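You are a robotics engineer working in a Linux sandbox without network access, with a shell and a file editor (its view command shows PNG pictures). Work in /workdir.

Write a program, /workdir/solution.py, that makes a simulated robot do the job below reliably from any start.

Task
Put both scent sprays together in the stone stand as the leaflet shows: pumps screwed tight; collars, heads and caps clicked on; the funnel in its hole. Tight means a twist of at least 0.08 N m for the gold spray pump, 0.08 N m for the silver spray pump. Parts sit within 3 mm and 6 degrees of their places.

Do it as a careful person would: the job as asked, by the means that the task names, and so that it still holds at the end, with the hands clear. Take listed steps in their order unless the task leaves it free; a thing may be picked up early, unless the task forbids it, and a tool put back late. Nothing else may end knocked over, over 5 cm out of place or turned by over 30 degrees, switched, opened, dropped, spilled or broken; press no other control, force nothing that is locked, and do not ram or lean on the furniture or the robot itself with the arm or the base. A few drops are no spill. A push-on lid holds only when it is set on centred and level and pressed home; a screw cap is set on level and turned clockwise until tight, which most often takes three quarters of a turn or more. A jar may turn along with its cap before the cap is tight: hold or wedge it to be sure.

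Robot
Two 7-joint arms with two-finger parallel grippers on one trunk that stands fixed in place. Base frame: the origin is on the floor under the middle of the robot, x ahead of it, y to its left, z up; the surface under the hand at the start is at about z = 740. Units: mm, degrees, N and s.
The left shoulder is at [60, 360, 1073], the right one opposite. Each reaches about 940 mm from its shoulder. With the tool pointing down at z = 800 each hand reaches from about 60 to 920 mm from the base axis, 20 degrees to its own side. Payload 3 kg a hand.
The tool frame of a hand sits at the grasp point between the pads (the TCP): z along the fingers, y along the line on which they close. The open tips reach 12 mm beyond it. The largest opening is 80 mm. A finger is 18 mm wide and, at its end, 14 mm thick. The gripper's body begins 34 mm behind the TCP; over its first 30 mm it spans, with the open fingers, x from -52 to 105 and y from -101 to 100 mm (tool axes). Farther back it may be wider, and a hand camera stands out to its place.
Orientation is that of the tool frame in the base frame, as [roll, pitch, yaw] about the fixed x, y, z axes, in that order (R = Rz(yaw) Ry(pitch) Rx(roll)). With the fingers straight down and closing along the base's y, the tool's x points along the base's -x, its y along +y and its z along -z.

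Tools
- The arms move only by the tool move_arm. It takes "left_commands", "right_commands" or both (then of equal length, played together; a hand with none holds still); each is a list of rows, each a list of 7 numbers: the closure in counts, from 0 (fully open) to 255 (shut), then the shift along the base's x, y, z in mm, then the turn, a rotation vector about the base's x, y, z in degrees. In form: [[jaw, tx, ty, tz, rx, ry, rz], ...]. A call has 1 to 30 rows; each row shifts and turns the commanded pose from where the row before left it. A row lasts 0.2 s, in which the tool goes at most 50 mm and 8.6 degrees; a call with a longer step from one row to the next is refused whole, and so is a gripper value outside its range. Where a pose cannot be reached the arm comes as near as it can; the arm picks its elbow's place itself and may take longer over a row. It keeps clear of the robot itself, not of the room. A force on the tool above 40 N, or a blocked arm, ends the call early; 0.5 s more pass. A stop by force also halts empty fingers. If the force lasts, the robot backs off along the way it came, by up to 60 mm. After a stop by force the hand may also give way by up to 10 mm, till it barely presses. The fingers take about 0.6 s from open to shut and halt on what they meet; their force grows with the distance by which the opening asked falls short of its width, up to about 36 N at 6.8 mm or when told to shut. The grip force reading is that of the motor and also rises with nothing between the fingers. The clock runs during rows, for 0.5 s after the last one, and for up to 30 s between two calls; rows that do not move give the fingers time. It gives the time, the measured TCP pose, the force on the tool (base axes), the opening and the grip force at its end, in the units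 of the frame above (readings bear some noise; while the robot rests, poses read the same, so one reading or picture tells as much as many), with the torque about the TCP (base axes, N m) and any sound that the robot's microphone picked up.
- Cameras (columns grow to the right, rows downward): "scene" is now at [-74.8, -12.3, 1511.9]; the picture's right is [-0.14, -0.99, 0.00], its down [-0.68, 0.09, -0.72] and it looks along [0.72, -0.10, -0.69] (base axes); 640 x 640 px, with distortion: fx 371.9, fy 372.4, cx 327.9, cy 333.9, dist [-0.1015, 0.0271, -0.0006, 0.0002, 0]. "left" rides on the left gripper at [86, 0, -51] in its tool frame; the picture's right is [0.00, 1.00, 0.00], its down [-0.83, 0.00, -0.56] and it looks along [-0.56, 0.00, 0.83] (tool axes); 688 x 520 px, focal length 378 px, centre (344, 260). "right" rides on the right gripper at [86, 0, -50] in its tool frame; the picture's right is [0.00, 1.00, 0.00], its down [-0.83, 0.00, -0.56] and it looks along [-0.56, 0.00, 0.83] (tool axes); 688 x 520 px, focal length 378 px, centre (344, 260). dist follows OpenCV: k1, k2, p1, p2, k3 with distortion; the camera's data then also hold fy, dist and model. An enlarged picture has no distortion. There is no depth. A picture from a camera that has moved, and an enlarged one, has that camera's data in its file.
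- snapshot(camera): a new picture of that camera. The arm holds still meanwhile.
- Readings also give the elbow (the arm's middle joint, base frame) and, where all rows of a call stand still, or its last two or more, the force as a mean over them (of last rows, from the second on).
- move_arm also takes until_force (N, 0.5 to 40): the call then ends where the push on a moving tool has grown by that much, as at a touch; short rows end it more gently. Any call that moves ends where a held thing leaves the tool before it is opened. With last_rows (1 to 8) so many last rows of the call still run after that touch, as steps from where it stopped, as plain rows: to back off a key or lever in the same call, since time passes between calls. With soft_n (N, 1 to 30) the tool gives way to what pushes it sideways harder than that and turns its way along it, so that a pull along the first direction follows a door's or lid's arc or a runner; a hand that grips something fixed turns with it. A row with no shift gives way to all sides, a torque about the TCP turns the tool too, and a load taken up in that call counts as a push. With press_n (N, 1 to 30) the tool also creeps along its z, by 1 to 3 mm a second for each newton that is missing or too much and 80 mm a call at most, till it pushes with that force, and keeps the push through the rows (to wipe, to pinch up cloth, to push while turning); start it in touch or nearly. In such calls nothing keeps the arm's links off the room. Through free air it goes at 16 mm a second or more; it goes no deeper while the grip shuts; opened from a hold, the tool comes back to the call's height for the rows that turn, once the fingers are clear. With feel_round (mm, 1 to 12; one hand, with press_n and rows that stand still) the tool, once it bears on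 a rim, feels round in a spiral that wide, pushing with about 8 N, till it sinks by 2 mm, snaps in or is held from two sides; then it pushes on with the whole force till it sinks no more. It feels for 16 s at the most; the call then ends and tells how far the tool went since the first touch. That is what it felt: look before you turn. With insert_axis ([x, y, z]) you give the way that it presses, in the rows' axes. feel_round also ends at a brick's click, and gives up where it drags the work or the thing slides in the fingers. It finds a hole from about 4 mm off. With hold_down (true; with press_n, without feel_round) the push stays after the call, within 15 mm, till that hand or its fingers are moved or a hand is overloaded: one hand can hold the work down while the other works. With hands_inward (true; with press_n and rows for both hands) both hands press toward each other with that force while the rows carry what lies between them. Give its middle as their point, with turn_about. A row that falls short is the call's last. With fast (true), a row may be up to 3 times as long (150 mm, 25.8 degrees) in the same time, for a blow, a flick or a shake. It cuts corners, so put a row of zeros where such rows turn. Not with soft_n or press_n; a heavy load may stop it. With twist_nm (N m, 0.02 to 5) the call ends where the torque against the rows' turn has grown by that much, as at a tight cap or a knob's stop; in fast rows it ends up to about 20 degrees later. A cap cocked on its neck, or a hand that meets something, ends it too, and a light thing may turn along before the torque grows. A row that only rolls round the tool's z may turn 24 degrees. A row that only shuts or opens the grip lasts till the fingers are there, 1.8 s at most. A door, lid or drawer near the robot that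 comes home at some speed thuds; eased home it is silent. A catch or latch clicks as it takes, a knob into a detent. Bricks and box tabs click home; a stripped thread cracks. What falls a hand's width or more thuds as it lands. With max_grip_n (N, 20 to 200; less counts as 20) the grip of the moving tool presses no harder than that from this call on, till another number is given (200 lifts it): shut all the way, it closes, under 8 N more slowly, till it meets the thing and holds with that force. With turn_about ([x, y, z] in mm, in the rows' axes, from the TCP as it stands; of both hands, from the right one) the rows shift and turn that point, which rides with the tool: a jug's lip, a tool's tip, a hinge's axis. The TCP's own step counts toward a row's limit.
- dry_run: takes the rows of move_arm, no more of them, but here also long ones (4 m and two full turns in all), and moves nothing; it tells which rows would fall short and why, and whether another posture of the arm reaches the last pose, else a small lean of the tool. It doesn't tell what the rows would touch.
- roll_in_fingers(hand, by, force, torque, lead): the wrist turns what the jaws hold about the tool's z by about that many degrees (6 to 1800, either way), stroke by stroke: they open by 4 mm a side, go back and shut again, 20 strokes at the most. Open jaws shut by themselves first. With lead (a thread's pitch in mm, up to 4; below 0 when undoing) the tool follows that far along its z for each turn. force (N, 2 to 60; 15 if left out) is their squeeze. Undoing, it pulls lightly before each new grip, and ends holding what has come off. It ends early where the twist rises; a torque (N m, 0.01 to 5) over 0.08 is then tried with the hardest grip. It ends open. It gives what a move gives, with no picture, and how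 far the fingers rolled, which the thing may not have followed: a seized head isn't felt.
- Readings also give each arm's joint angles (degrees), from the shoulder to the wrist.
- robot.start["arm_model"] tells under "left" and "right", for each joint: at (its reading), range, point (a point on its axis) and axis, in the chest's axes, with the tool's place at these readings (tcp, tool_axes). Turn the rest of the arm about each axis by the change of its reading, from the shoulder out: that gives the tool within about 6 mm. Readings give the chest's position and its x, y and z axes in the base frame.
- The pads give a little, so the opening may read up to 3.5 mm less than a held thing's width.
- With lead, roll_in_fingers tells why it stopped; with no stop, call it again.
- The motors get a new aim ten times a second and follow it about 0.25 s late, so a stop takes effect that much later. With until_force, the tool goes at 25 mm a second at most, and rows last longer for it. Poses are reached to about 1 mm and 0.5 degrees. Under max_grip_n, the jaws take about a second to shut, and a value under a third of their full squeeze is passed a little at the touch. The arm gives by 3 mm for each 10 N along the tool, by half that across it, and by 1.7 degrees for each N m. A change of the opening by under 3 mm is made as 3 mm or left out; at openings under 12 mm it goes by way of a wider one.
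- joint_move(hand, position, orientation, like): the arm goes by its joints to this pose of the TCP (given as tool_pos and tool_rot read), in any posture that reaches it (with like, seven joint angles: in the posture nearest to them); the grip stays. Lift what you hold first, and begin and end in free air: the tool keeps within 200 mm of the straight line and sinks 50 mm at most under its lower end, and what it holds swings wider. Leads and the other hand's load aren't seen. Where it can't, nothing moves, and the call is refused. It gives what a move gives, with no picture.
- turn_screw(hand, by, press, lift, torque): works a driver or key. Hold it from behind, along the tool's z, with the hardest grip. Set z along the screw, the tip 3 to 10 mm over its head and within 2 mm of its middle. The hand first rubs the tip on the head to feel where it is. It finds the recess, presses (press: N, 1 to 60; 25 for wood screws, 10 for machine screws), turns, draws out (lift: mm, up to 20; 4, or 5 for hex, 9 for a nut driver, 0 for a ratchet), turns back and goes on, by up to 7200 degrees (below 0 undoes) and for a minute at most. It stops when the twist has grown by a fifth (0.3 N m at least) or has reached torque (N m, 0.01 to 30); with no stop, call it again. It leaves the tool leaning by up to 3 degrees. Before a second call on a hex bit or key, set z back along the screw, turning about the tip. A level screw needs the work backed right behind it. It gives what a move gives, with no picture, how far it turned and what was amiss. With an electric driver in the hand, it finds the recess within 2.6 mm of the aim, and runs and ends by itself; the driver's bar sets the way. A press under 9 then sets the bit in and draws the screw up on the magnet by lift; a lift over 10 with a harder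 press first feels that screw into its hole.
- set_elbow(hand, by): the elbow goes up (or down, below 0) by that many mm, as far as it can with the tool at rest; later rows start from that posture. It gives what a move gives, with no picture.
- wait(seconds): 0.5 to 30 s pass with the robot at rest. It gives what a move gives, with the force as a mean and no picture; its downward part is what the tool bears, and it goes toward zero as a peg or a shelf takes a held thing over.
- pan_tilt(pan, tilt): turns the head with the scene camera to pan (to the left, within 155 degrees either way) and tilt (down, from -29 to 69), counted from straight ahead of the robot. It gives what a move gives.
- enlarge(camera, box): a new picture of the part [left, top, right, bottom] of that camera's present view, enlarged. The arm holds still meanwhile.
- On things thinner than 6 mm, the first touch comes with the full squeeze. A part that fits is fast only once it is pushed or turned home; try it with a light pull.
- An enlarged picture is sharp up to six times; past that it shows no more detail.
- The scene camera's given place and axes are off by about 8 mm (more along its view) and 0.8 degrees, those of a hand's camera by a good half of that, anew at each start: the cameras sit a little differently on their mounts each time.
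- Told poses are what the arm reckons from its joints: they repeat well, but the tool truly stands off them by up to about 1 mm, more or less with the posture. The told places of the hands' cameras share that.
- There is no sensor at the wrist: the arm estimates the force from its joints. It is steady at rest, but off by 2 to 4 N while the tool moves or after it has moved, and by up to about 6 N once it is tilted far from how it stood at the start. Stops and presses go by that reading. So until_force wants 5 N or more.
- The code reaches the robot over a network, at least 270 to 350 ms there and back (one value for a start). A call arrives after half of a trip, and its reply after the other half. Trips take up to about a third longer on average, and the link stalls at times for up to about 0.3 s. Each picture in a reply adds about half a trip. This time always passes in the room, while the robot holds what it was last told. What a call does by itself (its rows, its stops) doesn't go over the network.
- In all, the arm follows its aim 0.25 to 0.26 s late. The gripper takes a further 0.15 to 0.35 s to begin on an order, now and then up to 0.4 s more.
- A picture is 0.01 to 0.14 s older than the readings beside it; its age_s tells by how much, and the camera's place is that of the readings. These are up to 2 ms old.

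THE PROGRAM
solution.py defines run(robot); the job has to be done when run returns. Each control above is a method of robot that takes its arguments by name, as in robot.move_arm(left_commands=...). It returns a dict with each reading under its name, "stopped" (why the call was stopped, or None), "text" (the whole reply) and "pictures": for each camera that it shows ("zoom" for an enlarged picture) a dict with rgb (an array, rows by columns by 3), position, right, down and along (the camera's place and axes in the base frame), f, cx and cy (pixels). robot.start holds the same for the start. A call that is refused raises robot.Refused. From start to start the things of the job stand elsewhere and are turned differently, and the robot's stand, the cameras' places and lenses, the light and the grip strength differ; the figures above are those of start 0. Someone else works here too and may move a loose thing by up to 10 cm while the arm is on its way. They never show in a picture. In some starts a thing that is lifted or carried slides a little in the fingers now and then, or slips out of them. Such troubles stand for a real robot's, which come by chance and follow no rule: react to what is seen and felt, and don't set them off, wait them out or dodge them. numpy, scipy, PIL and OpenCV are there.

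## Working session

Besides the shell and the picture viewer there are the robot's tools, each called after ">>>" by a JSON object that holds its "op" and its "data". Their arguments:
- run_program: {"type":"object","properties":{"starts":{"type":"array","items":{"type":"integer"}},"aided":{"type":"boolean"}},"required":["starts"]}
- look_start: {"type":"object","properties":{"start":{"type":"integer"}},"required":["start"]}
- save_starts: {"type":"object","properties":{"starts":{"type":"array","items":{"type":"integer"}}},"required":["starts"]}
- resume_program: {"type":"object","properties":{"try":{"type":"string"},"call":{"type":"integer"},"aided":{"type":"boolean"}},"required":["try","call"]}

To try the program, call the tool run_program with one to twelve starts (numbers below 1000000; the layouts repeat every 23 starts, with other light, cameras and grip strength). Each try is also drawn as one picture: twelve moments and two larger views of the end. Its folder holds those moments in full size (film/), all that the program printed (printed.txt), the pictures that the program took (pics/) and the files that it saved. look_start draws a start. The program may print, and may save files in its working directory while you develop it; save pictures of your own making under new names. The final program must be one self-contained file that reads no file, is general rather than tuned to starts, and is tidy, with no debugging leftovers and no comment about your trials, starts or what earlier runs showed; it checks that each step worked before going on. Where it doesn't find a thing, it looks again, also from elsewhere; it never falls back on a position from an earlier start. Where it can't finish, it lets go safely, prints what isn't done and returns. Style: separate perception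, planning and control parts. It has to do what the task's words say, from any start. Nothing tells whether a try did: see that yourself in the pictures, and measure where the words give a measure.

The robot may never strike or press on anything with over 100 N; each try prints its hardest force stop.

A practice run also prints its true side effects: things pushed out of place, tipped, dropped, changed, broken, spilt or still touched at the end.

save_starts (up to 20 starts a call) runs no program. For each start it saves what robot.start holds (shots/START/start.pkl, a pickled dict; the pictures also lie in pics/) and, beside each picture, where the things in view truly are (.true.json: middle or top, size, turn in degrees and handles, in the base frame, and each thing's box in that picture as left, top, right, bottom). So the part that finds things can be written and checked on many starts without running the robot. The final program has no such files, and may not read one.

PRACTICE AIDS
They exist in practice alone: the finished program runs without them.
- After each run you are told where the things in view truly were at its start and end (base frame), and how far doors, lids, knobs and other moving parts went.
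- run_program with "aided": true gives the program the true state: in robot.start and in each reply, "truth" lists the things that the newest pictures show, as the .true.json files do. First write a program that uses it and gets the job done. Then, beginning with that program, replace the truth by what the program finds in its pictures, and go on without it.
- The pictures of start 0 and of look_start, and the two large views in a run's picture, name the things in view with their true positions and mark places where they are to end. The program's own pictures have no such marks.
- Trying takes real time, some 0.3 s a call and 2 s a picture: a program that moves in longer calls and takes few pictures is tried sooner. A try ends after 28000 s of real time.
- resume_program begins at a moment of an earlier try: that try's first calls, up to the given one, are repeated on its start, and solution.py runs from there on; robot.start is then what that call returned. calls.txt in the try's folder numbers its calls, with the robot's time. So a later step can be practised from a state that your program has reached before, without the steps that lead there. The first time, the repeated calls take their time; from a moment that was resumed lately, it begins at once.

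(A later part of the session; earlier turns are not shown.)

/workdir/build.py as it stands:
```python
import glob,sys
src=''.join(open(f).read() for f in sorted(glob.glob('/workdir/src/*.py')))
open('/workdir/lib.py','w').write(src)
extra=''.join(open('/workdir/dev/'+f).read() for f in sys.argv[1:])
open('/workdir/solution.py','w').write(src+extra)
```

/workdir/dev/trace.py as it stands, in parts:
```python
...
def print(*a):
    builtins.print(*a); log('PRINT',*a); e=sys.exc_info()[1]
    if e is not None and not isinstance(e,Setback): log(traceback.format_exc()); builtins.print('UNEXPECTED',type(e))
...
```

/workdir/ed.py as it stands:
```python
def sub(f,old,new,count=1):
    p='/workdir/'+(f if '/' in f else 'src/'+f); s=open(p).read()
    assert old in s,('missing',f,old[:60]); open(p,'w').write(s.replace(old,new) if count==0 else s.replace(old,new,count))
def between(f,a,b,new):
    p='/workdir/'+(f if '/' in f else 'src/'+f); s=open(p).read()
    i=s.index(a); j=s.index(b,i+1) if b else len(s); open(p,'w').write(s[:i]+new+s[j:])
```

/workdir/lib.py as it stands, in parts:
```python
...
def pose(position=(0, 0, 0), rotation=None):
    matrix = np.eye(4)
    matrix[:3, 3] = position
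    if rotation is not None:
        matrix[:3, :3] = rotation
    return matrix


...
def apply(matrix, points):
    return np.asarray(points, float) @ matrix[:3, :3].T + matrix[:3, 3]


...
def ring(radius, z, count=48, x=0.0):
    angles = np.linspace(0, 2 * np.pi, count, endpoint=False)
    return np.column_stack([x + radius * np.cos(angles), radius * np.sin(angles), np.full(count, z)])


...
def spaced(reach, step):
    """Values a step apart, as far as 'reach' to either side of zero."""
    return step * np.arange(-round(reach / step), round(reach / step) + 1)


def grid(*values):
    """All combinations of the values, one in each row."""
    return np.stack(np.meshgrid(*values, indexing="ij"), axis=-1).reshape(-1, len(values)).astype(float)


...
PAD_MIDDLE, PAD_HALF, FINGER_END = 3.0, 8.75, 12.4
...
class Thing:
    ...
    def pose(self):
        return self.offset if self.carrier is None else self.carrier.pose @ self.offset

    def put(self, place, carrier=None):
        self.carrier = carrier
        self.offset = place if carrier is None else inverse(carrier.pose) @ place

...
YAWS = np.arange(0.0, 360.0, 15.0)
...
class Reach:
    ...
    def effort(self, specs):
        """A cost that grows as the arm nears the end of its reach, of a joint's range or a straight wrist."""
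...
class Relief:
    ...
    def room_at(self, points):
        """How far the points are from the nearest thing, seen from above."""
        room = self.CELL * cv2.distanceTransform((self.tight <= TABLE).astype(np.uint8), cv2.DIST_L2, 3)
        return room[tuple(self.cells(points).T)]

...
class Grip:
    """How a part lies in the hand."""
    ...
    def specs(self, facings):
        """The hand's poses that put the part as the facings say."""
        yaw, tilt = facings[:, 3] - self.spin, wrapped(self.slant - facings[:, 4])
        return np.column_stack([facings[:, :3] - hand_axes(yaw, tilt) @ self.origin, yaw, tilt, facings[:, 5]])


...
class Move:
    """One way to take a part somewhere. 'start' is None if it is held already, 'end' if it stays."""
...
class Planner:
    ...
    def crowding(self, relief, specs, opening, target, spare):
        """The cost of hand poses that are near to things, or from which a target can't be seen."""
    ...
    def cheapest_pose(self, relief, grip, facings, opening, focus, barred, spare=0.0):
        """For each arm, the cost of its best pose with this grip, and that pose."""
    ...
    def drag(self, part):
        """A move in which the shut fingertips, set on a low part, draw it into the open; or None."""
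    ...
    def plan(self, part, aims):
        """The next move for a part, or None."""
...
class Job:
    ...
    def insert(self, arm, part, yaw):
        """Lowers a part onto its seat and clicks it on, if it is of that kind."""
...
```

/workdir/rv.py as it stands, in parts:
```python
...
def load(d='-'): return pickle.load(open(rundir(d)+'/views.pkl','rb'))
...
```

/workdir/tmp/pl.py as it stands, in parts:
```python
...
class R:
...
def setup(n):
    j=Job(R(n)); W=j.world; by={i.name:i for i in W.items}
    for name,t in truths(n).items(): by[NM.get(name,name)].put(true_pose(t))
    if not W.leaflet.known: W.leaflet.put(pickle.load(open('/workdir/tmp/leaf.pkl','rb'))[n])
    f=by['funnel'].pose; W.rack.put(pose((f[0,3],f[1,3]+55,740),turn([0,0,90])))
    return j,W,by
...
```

>>> {"op": "run_program", "data": {"starts": [3,14,20,106,8,17], "aided": true}}

```text
start 3: the program ran to its end; ended at 680 s after 365 calls; force stops 0; side effects: none; picture: runs/050_start3/film.png
truly, at the start (base frame, mm): stone stand middle [520.0, 100.0, 753.0], turned 31.0 degrees; pink flacon middle [591.0, 332.0, 777.0], turned 6.0 degrees; blue flacon middle [730.0, 351.0, 777.0], turned 168.0 degrees; little funnel middle [735.0, -225.0, 800.0], turned -90.0 degrees; gold spray pump middle [597.0, -111.0, 751.0], turned 27.0 degrees; gold collar middle [687.0, 69.0, 747.0], turned -34.0 degrees; gold spray head middle [758.0, 133.0, 748.0], turned -117.0 degrees; red flacon cap middle [666.0, -214.0, 758.0], turned 51.0 degrees; silver spray pump middle [456.0, -86.0, 751.0], turned 21.0 degrees; silver collar middle [494.0, 307.0, 747.0], turned -7.0 degrees; silver spray head middle [737.0, 7.0, 748.0], turned -38.0 degrees; blue flacon cap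 middle [670.0, -313.0, 758.0], turned 61.0 degrees; scent spray leaflet middle [939.0, 57.0, 873.0], turned -91.0 degrees
truly, at the end (base frame, mm): stone stand middle [520.0, 100.0, 753.0], turned 31.0 degrees; pink flacon middle [475.0, 72.0, 785.0], turned 31.0 degrees; blue flacon middle [536.0, 109.0, 785.0], turned -58.0 degrees; little funnel middle [735.0, -225.0, 800.0], turned -90.0 degrees; gold spray pump middle [519.0, 55.0, 766.0], turned -33.0 degrees; gold collar middle [687.0, 69.0, 747.0], turned -34.0 degrees; gold spray head middle [758.0, 133.0, 748.0], turned -117.0 degrees; red flacon cap middle [666.0, -214.0, 758.0], turned 51.0 degrees; silver spray pump middle [456.0, -86.0, 751.0], turned 21.0 degrees; silver collar middle [494.0, 307.0, 747.0], turned -7.0 degrees; silver spray head middle [737.0, 7.0, 748.0], turned -38.0 degrees; blue flacon cap middle [670.0, -313.0, 758.0], turned 61.0 degrees
pink flacon: let fall 0
blue flacon: let fall 50
gold pump: let fall 70
gold pump: there is no room for the hand
gold pump: there is no room for the hand
gold pump: there is no room for the hand
gold pump: there is no room for the hand
gold pump: there is no room for the hand
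gold pump: there is no room for the hand
gold pump: there is no room for the hand
gold pump: there is no room for the hand
Not done: gold pump, silver pump, gold collar, silver collar, gold head, silver head, red cap, blue cap, funnel

start 14: the program ran to its end; ended at 712 s after 360 calls; force stops 0; side effects: none; picture: runs/050_start14/film.png
truly, at the start (base frame, mm): stone stand middle [633.0, 63.0, 753.0], turned -171.0 degrees; pink flacon middle [684.0, 333.0, 777.0], turned 98.0 degrees; blue flacon middle [910.0, 430.0, 777.0], turned 28.0 degrees; little funnel middle [785.0, -125.0, 800.0], turned -90.0 degrees; gold spray pump middle [808.0, 265.0, 751.0], turned 52.0 degrees; gold collar middle [592.0, 262.0, 747.0], turned -132.0 degrees; gold spray head middle [533.0, 268.0, 748.0], turned -129.0 degrees; red flacon cap middle [496.0, -14.0, 758.0], turned -73.0 degrees; silver spray pump middle [653.0, -75.0, 751.0], turned 93.0 degrees; silver collar middle [476.0, 356.0, 747.0], turned -125.0 degrees; silver spray head middle [688.0, -121.0, 748.0], turned -89.0 degrees; blue flacon cap middle [706.0, -40.0, 758.0], turned 48.0 degrees
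truly, at the end (base frame, mm): stone stand middle [633.0, 63.0, 753.0], turned -171.0 degrees; pink flacon middle [684.0, 71.0, 785.0], turned -170.0 degrees; blue flacon middle [615.0, 60.0, 785.0], turned 10.0 degrees; little funnel middle [785.0, -125.0, 800.0], turned -90.0 degrees; gold spray pump middle [805.0, 36.0, 750.0], turned -59.0 degrees; gold collar middle [592.0, 262.0, 747.0], turned -132.0 degrees; red flacon cap middle [496.0, -14.0, 758.0], turned -73.0 degrees; silver spray pump middle [653.0, -75.0, 751.0], turned 93.0 degrees; silver collar middle [476.0, 356.0, 747.0], turned -125.0 degrees; blue flacon cap middle [521.0, -159.0, 758.0], turned -28.0 degrees
pink flacon: let fall 70
blue flacon: let fall 0
gold pump: let fall 70
gold pump: there is no room for the hand
gold pump: there is no room for the hand
gold pump: there is no room for the hand
gold pump: there is no room for the hand
gold pump: there is no room for the hand
gold pump: there is no room for the hand
gold pump: there is no room for the hand
gold pump: there is no room for the hand
Not done: gold pump, silver pump, gold collar, silver collar, gold head, silver head, red cap, blue cap, funnel

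start 20: the program ran to its end; ended at 3258 s after 1826 calls; force stops 0; side effects: none; picture: runs/050_start20/film.png
truly, at the start (base frame, mm): stone stand middle [611.0, -127.0, 753.0], turned 82.0 degrees; pink flacon middle [777.0, 183.0, 777.0], turned 147.0 degrees; blue flacon middle [866.0, 310.0, 777.0], turned -98.0 degrees; little funnel middle [735.0, -325.0, 800.0], turned -90.0 degrees; gold spray pump middle [783.0, 67.0, 751.0], turned 62.0 degrees; gold collar middle [685.0, 193.0, 747.0], turned -56.0 degrees; gold spray head middle [601.0, 193.0, 748.0], turned 137.0 degrees; red flacon cap middle [624.0, 32.0, 758.0], turned 4.0 degrees; silver spray pump middle [743.0, -3.0, 751.0], turned 5.0 degrees; silver collar middle [594.0, 333.0, 747.0], turned -157.0 degrees; silver spray head middle [720.0, -78.0, 748.0], turned -174.0 degrees; blue flacon cap middle [498.0, -110.0, 758.0], turned 171.0 degrees
truly, at the end (base frame, mm): stone stand middle [611.0, -127.0, 753.0], turned 82.0 degrees; pink flacon middle [604.0, -178.0, 785.0], turned 82.0 degrees; blue flacon middle [614.0, -108.0, 785.0], turned 172.0 degrees; little funnel middle [620.0, -57.0, 768.0], turned 21.0 degrees; red flacon cap middle [604.0, -178.0, 833.0], turned 3.0 degrees; silver collar middle [614.0, -108.0, 818.0], turned -160.0 degrees; blue flacon cap middle [614.0, -108.0, 833.0], turned 87.0 degrees
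pink flacon: let fall 70
blue flacon: let fall 25
gold pump: let fall 0
silver pump: let fall 25
gold collar: let fall 25
silver collar: let fall 25
gold head: let fall 25
silver head: let fall 50
silver head: it isn't on its seat
silver head: it isn't on its seat
silver head: it isn't on its seat
red cap: let fall 0
blue cap: let fall 25
funnel: let fall 0
funnel: it slipped out of the fingers
Both sprays are put together.

start 106: the program ran to its end; ended at 2465 s after 1423 calls; force stops 0; side effects: none; picture: runs/050_start106/film.png
truly, at the start (base frame, mm): stone stand middle [633.0, 63.0, 753.0], turned -171.0 degrees; pink flacon middle [684.0, 333.0, 777.0], turned 98.0 degrees; blue flacon middle [910.0, 430.0, 777.0], turned 28.0 degrees; little funnel middle [785.0, -125.0, 800.0], turned -90.0 degrees; gold spray pump middle [808.0, 265.0, 751.0], turned 52.0 degrees; gold collar middle [592.0, 262.0, 747.0], turned -132.0 degrees; gold spray head middle [533.0, 268.0, 748.0], turned -129.0 degrees; red flacon cap middle [496.0, -14.0, 758.0], turned -73.0 degrees; silver spray pump middle [653.0, -75.0, 751.0], turned 93.0 degrees; silver collar middle [476.0, 356.0, 747.0], turned -125.0 degrees; silver spray head middle [688.0, -121.0, 748.0], turned -89.0 degrees; blue flacon cap middle [706.0, -40.0, 758.0], turned 48.0 degrees
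truly, at the end (base frame, mm): stone stand middle [632.0, 63.0, 753.0], turned -171.0 degrees; pink flacon middle [684.0, 71.0, 785.0], turned 99.0 degrees; blue flacon middle [615.0, 60.0, 785.0], turned 8.0 degrees; little funnel middle [563.0, 52.0, 768.0], turned -8.0 degrees; gold collar middle [684.0, 71.0, 818.0], turned -137.0 degrees; red flacon cap middle [684.0, 71.0, 833.0], turned 99.0 degrees; silver collar middle [615.0, 60.0, 818.0], turned -7.0 degrees; blue flacon cap middle [615.0, 60.0, 833.0], turned 23.0 degrees
pink flacon: let fall 25
blue flacon: let fall 0
gold pump: let fall 50
silver pump: let fall 70
silver pump: it slipped out of the fingers
gold collar: let fall 0
silver collar: let fall 50
#### PROBE FOUND gold head [682.  71. 834.] true [532. 268. 740.]
gold head: let fall 25
silver head: let fall 3
red cap: let fall 50
blue cap: let fall 0
funnel: let fall 25
funnel: the funnel isn't where it was
Both sprays are put together.

start 8: the program ran to its end; ended at 913 s after 486 calls; force stops 0; side effects: none; picture: runs/050_start8/film.png
truly, at the start (base frame, mm): stone stand middle [711.0, 71.0, 753.0], turned 171.0 degrees; pink flacon middle [596.0, 232.0, 777.0], turned 72.0 degrees; blue flacon middle [733.0, 296.0, 777.0], turned 102.0 degrees; little funnel middle [735.0, -225.0, 800.0], turned -90.0 degrees; gold spray pump middle [518.0, 71.0, 751.0], turned -146.0 degrees; gold collar middle [438.0, 232.0, 747.0], turned 109.0 degrees; gold spray head middle [518.0, 284.0, 748.0], turned 38.0 degrees; red flacon cap middle [626.0, -237.0, 758.0], turned 92.0 degrees; silver spray pump middle [567.0, -45.0, 751.0], turned -103.0 degrees; silver collar middle [790.0, 233.0, 747.0], turned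 -36.0 degrees; silver spray head middle [738.0, 164.0, 748.0], turned -110.0 degrees; blue flacon cap middle [780.0, -71.0, 758.0], turned -5.0 degrees
truly, at the end (base frame, mm): stone stand middle [711.0, 71.0, 753.0], turned 171.0 degrees; pink flacon middle [763.0, 62.0, 785.0], turned 80.0 degrees; blue flacon middle [694.0, 73.0, 785.0], turned 171.0 degrees; little funnel middle [735.0, -225.0, 800.0], turned -90.0 degrees; gold spray pump middle [790.0, 30.0, 776.0], turned 166.0 degrees; gold collar middle [438.0, 232.0, 747.0], turned 109.0 degrees; red flacon cap middle [626.0, -237.0, 758.0], turned 92.0 degrees; silver spray pump middle [567.0, -45.0, 751.0], turned -103.0 degrees; silver collar middle [790.0, 233.0, 747.0], turned -36.0 degrees; blue flacon cap middle [780.0, -71.0, 758.0], turned -5.0 degrees
pink flacon: let fall 50
blue flacon: let fall 0
gold pump: let fall 50
gold pump: the gold pump isn't where it was
gold pump: the left hand didn't get there (out of reach)
gold pump: the gold pump isn't where it was
gold pump: the gold pump isn't where it was
gold pump: the gold pump isn't where it was
gold pump: the left hand didn't get there (out of reach)
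gold pump: the gold pump isn't where it was
gold pump: the left hand didn't get there (out of reach)
gold pump: the gold pump isn't where it was
Not done: gold pump, silver pump, gold collar, silver collar, gold head, silver head, red cap, blue cap, funnel

start 17: the program ran to its end; ended at 3543 s after 2069 calls; force stops 0; side effects: none; picture: runs/050_start17/film.png
truly, at the start (base frame, mm): stone stand middle [730.0, 135.0, 753.0], turned 86.0 degrees; pink flacon middle [707.0, 369.0, 777.0], turned 179.0 degrees; blue flacon middle [784.0, 279.0, 777.0], turned -27.0 degrees; little funnel middle [785.0, -175.0, 800.0], turned -90.0 degrees; gold spray pump middle [546.0, 87.0, 751.0], turned -163.0 degrees; gold collar middle [605.0, 443.0, 747.0], turned 155.0 degrees; gold spray head middle [593.0, 304.0, 748.0], turned -117.0 degrees; red flacon cap middle [585.0, -144.0, 758.0], turned -165.0 degrees; silver spray pump middle [627.0, -214.0, 751.0], turned 4.0 degrees; silver collar middle [852.0, 305.0, 747.0], turned -165.0 degrees; silver spray head middle [829.0, 207.0, 748.0], turned 176.0 degrees; blue flacon cap middle [648.0, -32.0, 758.0], turned -22.0 degrees
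truly, at the end (base frame, mm): stone stand middle [729.0, 135.0, 753.0], turned 85.0 degrees; pink flacon middle [726.0, 83.0, 785.0], turned 175.0 degrees; blue flacon middle [731.0, 153.0, 785.0], turned 85.0 degrees; little funnel middle [735.0, 205.0, 768.0], turned 159.0 degrees; red flacon cap middle [726.0, 83.0, 833.0], turned -155.0 degrees; silver collar middle [731.0, 153.0, 818.0], turned 49.0 degrees; blue flacon cap middle [731.0, 153.0, 833.0], turned 149.0 degrees
pink flacon: let fall 25
blue flacon: let fall 70
gold pump: let fall 25
silver pump: let fall 0
silver pump: its seat isn't where it was
blue flacon: the fingers met something on the way down
blue flacon: the fingers met something on the way down
blue flacon: the fingers met something on the way down
gold collar: the gold collar isn't where it was
gold collar: let fall 25
silver collar: let fall 25
gold head: let fall 0
gold head: the gold head isn't where it was
gold head: the right hand didn't get there (out of reach)
gold head: the gold head isn't where it was
silver head: let fall 50
red cap: let fall 25
blue cap: let fall 70
funnel: let fall 0
Both sprays are put together.
```

```bash
cd /workdir && s(){ awk "/DROPPED $2/{f=1} f" runs/050_start$1/log.txt | grep -v "^  \[\|^== \(appr\|insp\|look\)\|dry_run" | sed 's/ o\[[^]]*\]//; s/ ([0-9.]*s)//; s/ end \[.*//' | cut -c1-160 | sed -n $3p; echo; }; s 3 "gold pump" 1,12; s 14 "gold pump" 1,10; s 8 "gold pump" 1,14; grep -c "dry_run FAIL" runs/050_start{3,14,8}/log.txt; grep -m1 -B4 "PRINT.*out of reach" runs/050_start8/log.txt | cut -c1-200; grep -m1 -B4 "PRINT.*out of reach" runs/050_start17/log.txt | cut -c1-200; grep -m1 "^leaflet" runs/050_start{14,8}/log.txt | cut -c1-120
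```

```text
#### DROPPED gold pump 70 105 T[519.0, 55.0] [734.0, 798.0] tilt53
PRINT gold pump: let fall 70
 recog v65 ['gold pump'] a204 -> 0.25 gold pump [513.2, 120.5, 776.4] lean 89.8 hd -91.6 T[519.0, 55.0] [734.0, 798.0] tilt53
 recog v67 ['gold pump'] a230 -> 0.26 gold pump [453.8, 71.2, 776.4] lean 89.7 hd -3.3 T[519.0, 55.0] [734.0, 798.0] tilt53
 recog v70 ['gold pump'] a154 -> 0.32 gold pump [553.1, 106.6, 775.9] lean 89.1 hd -140.4 T[519.0, 55.0] [734.0, 798.0] tilt53
 recog v72 ['gold pump'] a577 -> 0.26 gold pump [462.9, 42.8, 776.2] lean 89.5 hd 27.7 T[519.0, 55.0] [734.0, 798.0] tilt53
 recog v74 ['gold pump'] a441 -> 0.32 gold pump [563.5, 98.2, 775.8] lean 88.9 hd -152.5 T[519.0, 55.0] [734.0, 798.0] tilt53
 recog v78 ['gold pump'] a533 -> 0.08 gold pump [905.6, -621.0, 750.5] lean 90.0 hd -179.1 T[519.0, 55.0] [734.0, 798.0] tilt53
 recog v84 ['gold pump'] a490 -> 0.10 gold pump [806.1, -611.4, 750.8] lean 90.5 hd -5.1 T[519.0, 55.0] [734.0, 798.0] tilt53
 recog v85 ['gold pump'] a434 -> 0.09 gold pump [805.0, -612.2, 750.5] lean 90.0 hd -3.9 T[519.0, 55.0] [734.0, 798.0] tilt53 
== search_for gold pump
 any v89 gold pump at [511.  64. 780.] -> 0.56 [534.9, 29.9, 743.3] lean 52.9 hd 123.2 hub [510.  68. 778.] T[519.0, 55.0] [734.0, 798.0] tilt53

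#### DROPPED gold pump 70 103 T[805.0, 36.0] [737.0, 763.0] tilt90
PRINT gold pump: let fall 70
 recog v72 ['gold pump'] a342 -> 0.58 gold pump [836.3, 56.5, 750.2] lean 89.6 hd -149.0 T[805.0, 36.0] [737.0, 763.0] tilt90 
plan gold pump: NONE
 recog v74 ['gold pump'] a270 -> 0.58 gold pump [834.7, 55.8, 749.7] lean 89.5 hd -149.4 T[805.0, 36.0] [737.0, 763.0] tilt90 
 track gold pump v75 s0.62 moved 1.38 [835.5, 55.6, 748.8] lean 89.7 hd -149.4 T[805.0, 36.0] [737.0, 763.0] tilt90 
plan gold pump: NONE
== make_room gold pump
plan blue cap: right stopover slant -7.5 c0.2 start [704.3 -36.7 769.5 150.   -7.5   0. ]
plan blue cap: right stopover slant -7.5 c0.2 start [704.3 -36.7 769.5 150.   -7.5   0. ]

#### DROPPED gold pump 50 102 T[785.0, 32.0] [763.0, 789.0] tilt90
PRINT gold pump: let fall 50
 recog v63 ['gold pump'] a279 -> 0.14 gold pump [715.4, -592.1, 750.5] lean 89.9 hd -169.2 T[785.0, 32.0] [763.0, 789.0] tilt90
 recog v74 ['gold pump'] a266 -> 0.54 gold pump [774.8, -7.0, 776.2] lean 89.5 hd 78.5 T[785.0, 32.0] [763.0, 789.0] tilt90
plan gold pump: NONE
PRINT gold pump: the gold pump isn't where it was
 recog v78 ['gold pump'] a281 -> 0.17 gold pump [717.8, -593.6, 750.7] lean 90.2 hd -165.8 T[785.0, 32.0] [763.0, 789.0] tilt90
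 recog v79 ['gold pump'] a135 -> 0.20 gold pump [940.7, -594.3, 750.6] lean 90.2 hd -12.6 T[785.0, 32.0] [763.0, 789.0] tilt90 
 recog v88 ['gold pump'] a236 -> 0.56 gold pump [773.5, -8.6, 776.3] lean 89.7 hd 78.5 T[785.0, 32.0] [763.0, 789.0] tilt90
== search_for gold pump
 any v90 gold pump at [785.  47. 777.] -> 0.38 [777.8, -3.2, 777.4] lean 91.7 hd 77.6 hub [790.  52. 776.] T[785.0, 32.0] [763.0, 789.0] tilt90
plan gold pump: NONE
 track gold pump v91 s0.67 moved 1.83 [778.8, -3.4, 777.5] lean 91.6 hd 76.7 T[785.0, 32.0] [763.0, 789.0] tilt90 
 track gold pump v92 s0.67 moved 0.26 [778.9, -3.5, 777.5] lean 91.6 hd 76.7 T[785.0, 32.0] [763.0, 789.0] tilt90 

runs/050_start3/log.txt:0
runs/050_start14/log.txt:0
runs/050_start8/log.txt:0
  [532] move l 24x j0 [2.9, -0.6, 0.2, 9.7, -4.0, -165.0]  -> [791.5, 51.9, 854.2] F[-0.3, 0.6, 0.9] w79.6 q[6, 69, 36, 49, -36, 70, -161]  
  [534] move l 1x j255 [0, 0, 0, 0, 0, 0]  -> [791.5, 52.0, 854.3] F[0.2, 0.4, 0.6] w0.0 q[6, 69, 36, 48, -35, 70, -161]  
  [539] move l 20x j255 [0.0, 0.0, -59.7, 0.0, 0.0, 0.0] {'until_force': 7} -> [791.9, 51.7, 801.0] F[-0.8, 1.7, 1.5] w0.0 q[8, 74, 34, 45, -36, 67, -161] STOP  UF 
  [541] move l 8x j255 [28.3, -28.3, 0.0, -0.0, -0.0, -0.0]  -> [800.3, 43.1, 803.1] F[-0.1, 2.5, 3.0] w0.0 q[15, 83, 32, 26, -33, 75, -166]  {'left hand out of reach, approached as far as the arm can
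PRINT gold pump: the left hand didn't get there (out of reach)
  [2748] move r 5x j0 [-1.3, 1.5, -8.8, -10.4, 10.6, 29.9]  -> [793.8, -47.4, 846.4] F[-0.2, 1.2, 2.0] w79.9 q[11, 70, 28, 44, -28, 71, -29]  
  [2750] move r 1x j255 [0, 0, 0, 0, 0, 0]  -> [793.9, -47.5, 846.6] F[-0.5, 1.6, 0.7] w0.0 q[11, 70, 28, 44, -28, 71, -29]  
  [2753] move r 13x j255 [0.0, 0.0, -33.0, 0.0, 0.0, 0.0] {'until_force': 7} -> [794.2, -47.2, 814.2] F[0.3, 0.0, 1.8] w0.0 q[12, 74, 27, 42, -28, 69, -29]  
  [2755] move r 8x j255 [10.4, 38.6, 0.0, 0.0, 0.0, -0.0]  -> [795.8, -33.2, 814.7] F[-1.0, 1.3, 1.3] w0.0 q[17, 81, 26, 26, -26, 75, -32]  {'right hand out of reach, approached as far as the arm can'
PRINT gold head: the right hand didn't get there (out of reach)
runs/050_start14/log.txt:leaflet 0.68 [987.1, 164.3, 740.0] lean 0.0 hd 3.2  
runs/050_start8/log.txt:leaflet 0.73 [948.1, 89.0, 740.4] lean 0.0 hd -2.0  
```

```bash
cd /workdir && python3 - <<'EOF'
from ed import sub, between
between('src/30_plan.py','    def drag(self, part):','    def plan(self','''    def drag(self, part):
        """A move in which the shut fingertips, set on a low part, draw it into the open; or None."""
        relief, corners = self.relief(part), apply(part.pose, part.shape.corners)
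        if part.carrier is not None or part.top - part.bottom > 70:
            return None
        facings = grid(*corners[corners[:, 2] > part.top - 0.8].mean(axis=0)[:, None], YAWS, [0], [0], [0])
        shifts, barred = ring(40, 0, 24), {arm: [] for arm in self.arms}
        rooms = relief.room_at(part.hub + shifts) + relief.room_at(part.hub + shifts / 3)
        best_cost, best = np.inf, None
        for x, tilt in [(x, 0) for x in spaced(6, 3)] + [(math.copysign(7, tilt), tilt) for tilt in (-30, -15, 15, 30)]:
            grip = Grip(np.array([x, 0, FINGER_END]), tilt, 0)
            for arm, (cost, start) in self.cheapest_pose(relief, grip, facings, 0, 0, barred).items():
                ends = start + np.hstack([shifts, 0 * shifts])
                costs = cost + abs(x) / 4 + arm.reach.effort(ends) - rooms / 4
                costs += sum(self.crowding(relief, specs, 0, specs[:, :3], 0) for specs in ((start + ends) / 2, ends))
                if costs.min() < best_cost:
                    best_cost, best = costs.min(), Move(arm, grip, start, ends[costs.argmin()], "away")
        return best

''')
EOF
python3 build.py; awk 'length>120' lib.py; cat > tmp/t50.py <<'EOF'
import sys; sys.path.insert(0,'/workdir/tmp'); sys.path.insert(0,'/workdir')
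from rv import *
from pl import R
np.set_printoptions(precision=1,suppress=True,linewidth=200)
for run,k in (('50:3',91),('50:14',75),('50:8',92)):
    V=load(run); r=V[k]; j=Job(R(0)); by={i.name:i for i in j.world.items}
    for i in j.world.items:
        P,c=r['world'][i.name]; i.put(P,by.get(c))
    p=by['gold pump']; m=j.planner.drag(p); print(run,p.hub,m and (m.arm.side,m.start,m.end-m.start), j.world.rack.pose[:2,3])
EOF
OMP_NUM_THREADS=1 python3 -W ignore tmp/t50.py
```

```text
50:3 [510.1  69.4 776.9] ('right', array([510.2,  68.7, 801. ,  30. ,   0. ,   0. ]), array([ 20. , -34.6,   0. ,   0. ,   0. ,   0. ])) [ 734.6 -171.2]
50:14 [785.6  26.8 750.2] None [784.4 -66.9]
50:8 [791.9  52.1 775.9] ('left', array([ 795.3,   50.4,  800. , -195. ,  -15. ,    0. ]), array([ 20. , -34.6,   0. ,   0. ,   0. ,   0. ])) [ 734.6 -171. ]
```

```bash
cd /workdir && python3 build.py && wc solution.py && awk 'length>120' solution.py | wc -l && ls && ls tmp | head -80
```

```text
  2076  12526 103950 solution.py
0
build.py
ctx.sh
dev
dv.py
ed.py
lg.sh
lib.py
mk.sh
mont.py
pics
runs
rv.py
shots
show.py
solution.py
src
st.sh
start0
tmp
a.png
a.py
a.txt
anys.py
b.png
b.py
b.txt
ba.py
ba_left.png
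ba_right.png
c.png
c.py
cal.py
col.py
d1.py
d10.py
d11.py
d12.py
d13.py
d14.py
d15.py
d2.py
d3.py
d4.py
d5.py
d6.py
d7.py
d8.py
d9.py
dims.py
e1.py
e2.py
e3.py
e4.py
e5.py
e6.py
fg.py
fg2.py
fg_L.py
final_candidate_1.py
final_candidate_2.py
final_candidate_3.py
hd.py
heap.py
ins.py
layouts.pkl
leaf.pkl
lf.pkl
lf.py
lib_old.py
m.png
m1.png
m2.png
mc.pkl
mc.py
mc2.py
mc3.out
mc3.py
mc4.py
mc5.out
mc5.py
mount0.pkl
mount0f.pkl
mounts.pkl
pl.py
pl_a.txt
pl_b.txt
rank.pkl
rank.py
rank2.py
rec.py
rec2.py
rk.py
rk2.py
seat106.py
sh.py
src_029
src_033
src_039
src_044
```

```bash
cd /workdir && cat src/50_job.py
```

```text
# =============================================================================
# 5. The job
# =============================================================================

TIGHT = 0.2     # N m: well over the 0.08 that is asked for
PITCH = 2.0
LIGHT_GRIP, FIRM_GRIP = 20, 60
LOOKOUTS = np.array([[540, 190, 1040, 0, 8, 0], [430, 150, 1040, 0, -8, 0], [660, 330, 1040, -10, 0, 0],
                     [520, 380, 1000, 20, -5, 0], [620, 40, 1040, -40, 0, 0], [400, 60, 1000, -50, -15, 0],
                     [640, 420, 960, -70, 10, 0]], float)


class Job:
    def __init__(self, robot):
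        self.world = World()
        self.arms = [Arm(robot, side) for side in ("left", "right")]
        self.cameras = {arm: Camera(arm, self.world) for arm in self.arms}
        self.planner = Planner(self.world, self.arms)
        self.setbacks = dict.fromkeys(self.world.parts, 0)      # since each part was last searched for
        self.searches = dict.fromkeys(self.world.parts, 0)
        self.aim = None     # the arm at work and the pose that it is going for

    # ---- getting about

    def travel(self, arm, goal):
        """Takes a hand over the goal, and as far down to it as is free. The other hand makes way."""
        for other in self.arms:
            if other is not arm:
                self.park(other)
        self.fly(arm, goal)

    def park(self, arm):
        if math.dist(arm.spec[:3], arm.reach.rest[:3]) > 20:
            self.fly(arm, arm.reach.rest)
        if arm.twisted:
            arm.untangle()

    def fly(self, arm, goal):
        part = self.held_by(arm)
        load = apply(part.offset, part.shape.corners) if part else None
        way = self.planner.route(arm, arm.spec, goal, part, load)
        if not arm.can_follow(way):
            arm.untangle()
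            way = self.planner.route(arm, arm.spec, goal, part, load)
        if way[0][2] > arm.spec[2] + 3:
            arm.rise(way[0][2] - arm.spec[2], 15)
        if not part:
            arm.jaw = 0
        arm.move(way[1])

    def held_by(self, arm):
        return next((part for part in self.world.parts if part.carrier is arm), None)

    # ---- looking

    def prepare(self):
        """Calibrates both cameras on their fingers and takes a first look."""
        for arm, camera in self.cameras.items():
            for lookout in LOOKOUTS[1:4]:
                if camera.calibrate():
                    break
                arm.move(arm.reach.on_side(lookout))
            camera.overview()

    def survey(self):
        """Looks over the table, from one place after another, till nothing is missing."""
        lost = [item.last_pose for item in self.world.items if not item.known and item.last_pose is not None]
        views = [(arm, arm.reach.on_side(lookout)) for lookout in LOOKOUTS for arm in self.arms]
        self.world.glimpses.clear()
        if lost:
            views.sort(key=lambda view: math.dist(view[1][:2] + (60, 0), lost[0][:2, 3]))
        for arm, lookout in views:
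            if all(item.known for item in self.world.items):
                return
            if not any(self.held_by(other) for other in self.arms if other is not arm):
                try:
                    self.travel(arm, lookout)
                except (Setback, arm.robot.Refused) as trouble:
                    print(trouble)
                self.cameras[arm].scan(self.cameras[arm].overview())

    def look_for(self, arm, item):
        """Finds a thing anew from where the hand is, and looks again till it keeps its place."""
        camera = self.cameras[arm]
        for again in range(4):
            if again or not item.in_heap:
                item.lose()
                view = camera.view()
                camera.scan(view)
                if not (item.known or again) and share_coloured(view, item, item.last_pose) > 0.35:
                    item.put(item.last_pose)    # in front of a known thing, it makes no patch of its own
            if not item.known:
                break
            for _ in range(2):
                moved = camera.track(item)
                if moved is not None and moved < 1.5:
                    return
        raise Setback(f"the {item.name} isn't where it was")

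    def inspect(self, arm, part):
        """Looks whether a part is on its seat, and how high."""
        camera = self.cameras[arm]
        view = camera.view_of_seat(part)
        camera.track_seat(part, view)
        if not camera.measure_seated(part, view) or not part.is_on_seat():
            part.lose()
            self.world.stand.lose()
            raise Setback("it isn't on its seat")

    def examine(self, arm, part):
        if part.carrier is part.base:
            self.inspect(arm, part)
        else:
            self.look_for(arm, part)

    def look_from_above(self, part):
        arm, lookout, _ = self.planner.lookouts_at((*part.hub[:2], part.top + 50))
        self.travel(arm, lookout)
        self.examine(arm, part)

    def look_into(self, point, colour):
        """Looks at a place closely and from two sides."""
        arm, *lookouts = self.planner.lookouts_at(point + 90 * UP)
        views = []
        for lookout in lookouts:
            self.travel(arm, lookout)
            views.append(self.cameras[arm].view_of([point], 70))
        self.cameras[arm].sort_out(views, colour, point)

    def search_for(self, part):
        """Looks for a part in heaps, more of them each time, then on its seat, where its colour may not show."""
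        self.searches[part] += 1
        if self.searches[part] % 3 == 2:    # it may have been mistaken for another part, or another one for it
            self.world.forget(part.colour)
            self.survey()
            if part.known:
                return
        places = hiding_places(self.world, part)[:3 + self.searches[part]]
        part.lose()
        for point in places + [apply(part.goal, (part.kind.hub + 5) * UP)] * part.lost_by_seat:
            if self.attempt(self.look_into, point, part.colour) and part.known:
                return
        if not part.lost_by_seat:
            raise Setback("it isn't found")
        part.put(part.goal, part.base)
        self.look_from_above(part)

    # ---- the steps for one part

    def approach(self, part, aims):
        """Takes a hand over a part and looks at it, till the plan fits what is seen. Gives that plan, or None."""
        for again in range(4):
            move = self.planner.plan(part, aims)
            if move is None and not again:      # it may have been misjudged from afar
                self.look_from_above(part)
                move = self.planner.plan(part, aims)
            if move is None:
                return None
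            self.aim = move.arm, move.start
            self.travel(move.arm, raised(move.start, part.top + 45 - move.start[2]))
            expected = move.grip_pose(part)
            self.examine(move.arm, part)
            change = difference(move.grip_pose(part), expected)
            if np.linalg.norm(change[:3]) < 6 and np.abs(change[3:]).max() < 5:
                return move
        raise Setback("it keeps lying otherwise than planned")

    def take(self, part, move):
        """Grips a part as planned."""
        arm, camera, seated = move.arm, self.cameras[move.arm], part.carrier is part.base
        arm.open_to(move.grip.width + Planner.SPREAD)
        arm.move(raised(move.grip_pose(part), part.top + 22 - move.grip_pose(part)[2]), step=20)
        for _ in range(3):
            touched = arm.feel_to(move.grip_pose(part))
            if touched and arm.spec[2] > move.grip_pose(part)[2] + 2:
                raise Setback("the fingers met something on the way down")
            if not seated and camera.can_see(part) and camera.track(part) is None:
                part.lose()
                raise Setback("it isn't between the fingers")
            miss = move.grip_pose(part) - arm.spec
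            if np.linalg.norm(miss[:3]) < 1.2 or touched:
                break
        arm.open_to(0)
        narrowest = 0.6 * move.grip.width if move.grip.rough else move.grip.width - 4
        slack = abs(move.start[5]) / 9
        if not narrowest - slack < arm.opening < move.grip.width + 1.5 + slack:
            part.lose()
            raise Setback(f"the fingers shut to {arm.opening} mm, not on the part")
        # The pads have centred the part and tipped it by the hand's bank.
        offset = inverse(hand_pose(unbanked(arm.spec))) @ part.pose
        offset[1, 3] -= apply(offset, part.kind.hub * UP)[1]
        part.put(arm.pose @ offset, arm)
        arm.sounds.clear()

    def deliver(self, arm, part):
        """Carries a held part over its seat, if this hand can put it there. Gives the hand's yaw, or None."""
        camera = self.cameras[arm]
        for _ in range(3):
            move = self.planner.plan(part, ["seat"]) if part.base.known else None
            if move is None:
                return None
            self.travel(arm, raised(move.end, part.kind.free + 14))
            self.aim = arm, move.end
            view, goal, offset = camera.view(), part.goal, part.offset
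            if camera.track(self.world.stand, view) is None:
                self.world.stand.lose()
                self.survey()
            elif not camera.measure_held(part, camera.view_of(apply(part.pose, part.shape.corners), 14)):
                return None
            elif (math.dist(goal[:3, 3], part.goal[:3, 3]) < 5 and math.dist(offset[:3, 3], part.offset[:3, 3]) < 3
                  and np.linalg.norm(turn_between(offset, part.offset)) < 5):
                return move.end[3] + move.grip.spin
        return None

    def line_up(self, arm, part, yaw, height, tolerance):
        """Holds a part over its seat, correcting by pictures that show both."""
        camera, touches = self.cameras[arm], 0
        for _ in range(5):
            spec = Grip.of_held(part, arm.opening).specs(facing_near(part.kind, part.goal, yaw))[0]
            if arm.feel_to(raised(spec, height)):
                arm.rise(4)
                touches += 1
            if touches == 2:
                raise Setback("it catches on something on the way down")
            view = camera.view_of_seat(part)
            # Once a pump's tube is in the flacon, a picture tells little of how it leans.
            half_hidden = part.kind.fastening == "screw" and part.off_seat()[1] < part.kind.free
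            if not (half_hidden and camera.measure_held(part, view, 1) or camera.measure_held(part, view)):
                raise Setback("it can't be made out between the fingers")
            if not camera.track_seat(part, view.with_moved(part)):
                arm.rise(max(part.kind.free + 14 - part.off_seat()[1], 1))
                part.base.lose()
                self.world.stand.lose()
                raise Setback("its seat isn't where it was")
            beside, above, lean = part.off_seat()
            if beside < tolerance and abs(above - height) < 1.5 and lean < 1.5:
                return

    def insert(self, arm, part, yaw):
        """Lowers a part onto its seat and clicks it on, if it is of that kind."""
        kind = part.kind
        for _ in range(4):
            if part.off_seat()[1] > kind.free > kind.entry:
                self.line_up(arm, part, yaw, kind.free + 4, 1.0)
            self.line_up(arm, part, yaw, kind.entry + 3, 0.45)
            arm.lower(part.off_seat()[1] + 1.5, 1.5)
            self.push_home(arm, part)
            # What is part way on may be wedged: pulling it back could lift the flacon out.
            if arm.heard("snap") or part.is_engaged():
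                return
            arm.rise((kind.free if kind.fastening == "screw" else kind.entry) + 4 - part.off_seat()[1], 4)
        raise Setback("it doesn't go in")

    def push_home(self, arm, part):
        """Pushes a held part lightly and feels round, as long as it sinks. Once it is in, it may be clicked on."""
        if part.off_seat()[1] > part.kind.loose:
            arm.press(8, rows=5)
        before = np.inf
        while part.kind.loose < part.off_seat()[1] < before - 1:
            before = part.off_seat()[1]
            arm.press(10, feel_round=2.5)
        if part.kind.fastening == "click" and part.off_seat()[1] < part.kind.loose:
            for force in (18, 24, 30):
                arm.press(force)
                if arm.heard("snap") or not part.is_engaged():
                    break
            arm.press(2, rows=5)

    def tighten(self, arm, part):
        """Screws a part down. Tells whether it is tight.

        The twist reading is rough, so a stop counts only near where the thread should end.
        """
        if part.locked:     # it stuck too high before: it is cocked on the neck
            arm.screw(-240, -PITCH, FIRM_GRIP, TIGHT)
        left, stops = 360 * (part.off_seat()[1] / PITCH + 0.5), 0
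        for _ in range(14):
            rolled, stopped = arm.screw(round(max(left - 150, 90)), PITCH if left > 240 else 0.2,
                                        LIGHT_GRIP if left > 450 else FIRM_GRIP, TIGHT)
            left -= rolled
            stops += stopped and left < 450
            if stops >= (3 if left > 0 else 2) or left < -450:    # a weak grip only slips at the thread's end
                return True
        return False

    def let_go(self, arm, part, base=None):
        """Opens the fingers and lifts the hand off. Shutting them then tells whether the part clung to one."""
        part.put(part.pose, base)
        width, lift = arm.opening + Planner.LET_GO + 1, max(part.top + 20 - arm.pose[2, 3], 10)
        for wider in (0, 4, 8):
            arm.open_to(width + wider)
            arm.rise(lift, 8)
            arm.open_to(0)
            if arm.opening < 5:
                break
            arm.lower(lift, 3)
        arm.open_to(width)

    def set_down(self, arm, part, spec=None):
        """Puts a held part down at a free place."""
        if spec is None:
            self.survey()
            move = self.planner.plan(part, ["stopover"]) if part.base.known else None
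            places = self.planner.relief(part).free_places(1) or [part.hub[:2]]
            spec = move.end if move else unbanked(arm.spec) + (*(places[0] - part.hub[:2]), 0, 0, 0, 0)
        self.travel(arm, spec)
        arm.lower(part.bottom - TABLE + 1.5, 3)
        self.planner.laid[part].append(part.pose[:3, 2])
        self.let_go(arm, part)

    def move_aside(self, part):
        move = self.approach(part, (*ASIDE, "out"))
        if move is None:
            raise Setback("there is no room for the hand")
        self.take(part, move)
        self.set_down(move.arm, part, move.end)

    def make_room(self, part):
        """For a part in a nook: moves its neighbour aside, lifts it out askew, or draws it out with the fingertips."""
        neighbour = self.planner.hindrance(part)
        if neighbour or self.planner.plan(part, ["out"]):
            return self.move_aside(neighbour or part)
        move = self.planner.drag(part)
        if move is None:
            raise Setback("there is no room for the hand")
        arm = move.arm
        self.aim = arm, move.start
        self.travel(arm, raised(move.start, 30))
        arm.open_to(0)
        arm.lower(arm.spec[2] - move.start[2] + 4, 4)
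        part.lose()
        arm.move(arm.spec + move.end - move.start, step=5)
        arm.rise(30)

    def advance(self, part):
        """Takes a part one move nearer to being fastened on its seat."""
        if not part.base.known:
            raise Setback("its seat isn't found")
        if not part.known or part.carrier is None and self.setbacks[part] >= 2:
            self.setbacks[part] = 0
            return self.search_for(part)
        move = self.approach(part, ANYWHERE)
        if move is None:
            return self.make_room(part)
        arm, was_seated = move.arm, part.carrier is part.base
        self.take(part, move)
        if move.aim != "seat":
            return self.set_down(arm, part, move.end)
        if was_seated:
            self.push_home(arm, part)
            part.locked = part.kind.fastening != "screw" or self.tighten(arm, part)
        else:
            yaw = self.deliver(arm, part)
            if yaw is None:
                return self.set_down(arm, part)
            self.insert(arm, part, yaw)
            part.locked = part.kind.fastening == "rest" or arm.heard("snap")
        self.let_go(arm, part, part.base)
        self.inspect(arm, part)
        _, above, lean = part.off_seat()
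        if part.locked and above < part.kind.home and lean < 4:
            part.fastened, part.offset = True, pose(part.seat)

    def recover(self):
        """Gets both hands empty, both arms into a good posture, and looks for what is missing."""
        for arm in self.arms:
            part = self.held_by(arm)
            if part:
                arm.open_to(0)
                if arm.opening < 5:
                    part.lose()
                elif part.base.known and part.is_on_seat():
                    self.let_go(arm, part, part.base)
                else:
                    self.set_down(arm, part)
            elif arm.jaw == 255:
                arm.open_to(arm.opening + Planner.SPREAD)
            if arm.twisted:
                self.park(arm)
        self.survey()

    def attempt(self, step, *arguments):
        """Runs a step and tells whether it went well. If not, the pose that was being tried is shunned."""
        self.aim = None
        try:
            step(*arguments)
            return True
        except Exception as trouble:    # whatever went wrong, the hands have to be emptied safely next
            print(*[item.name + ":" for item in arguments if isinstance(item, Item)], trouble)
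            if self.aim:
                self.planner.shunned[self.aim[0]].append(self.aim[1])
            return False

    def undone(self):
        return [part for part in self.world.parts if not (part.fastened and part.known)]

    def clear_the_way(self):
        """Fetches out the parts that the growing sprays would shut in."""
        for part in self.planner.boxed_in():
            any(self.attempt(self.recover) and part.known and self.attempt(self.move_aside, part) for _ in range(3))

    def run(self):
        for step in (self.prepare, self.recover, self.clear_the_way):
            self.attempt(step)
        tries = dict.fromkeys(self.world.parts, 0)
        while max(tries.values()) < 14:
            ready = self.attempt(self.recover)
            if not self.undone():
                break
            part = self.undone()[0]
            tries[part] += 1
            if ready and not self.attempt(self.advance, part):
                self.setbacks[part] += 1
        any(self.attempt(self.recover) for _ in range(3))
        for arm in self.arms:
            self.attempt(self.park, arm)
        undone = [part.name for part in self.undone()]
        print("Not done: " + ", ".join(undone) if undone else "Both sprays are put together.")


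def run(robot):
    Job(robot).run()
```

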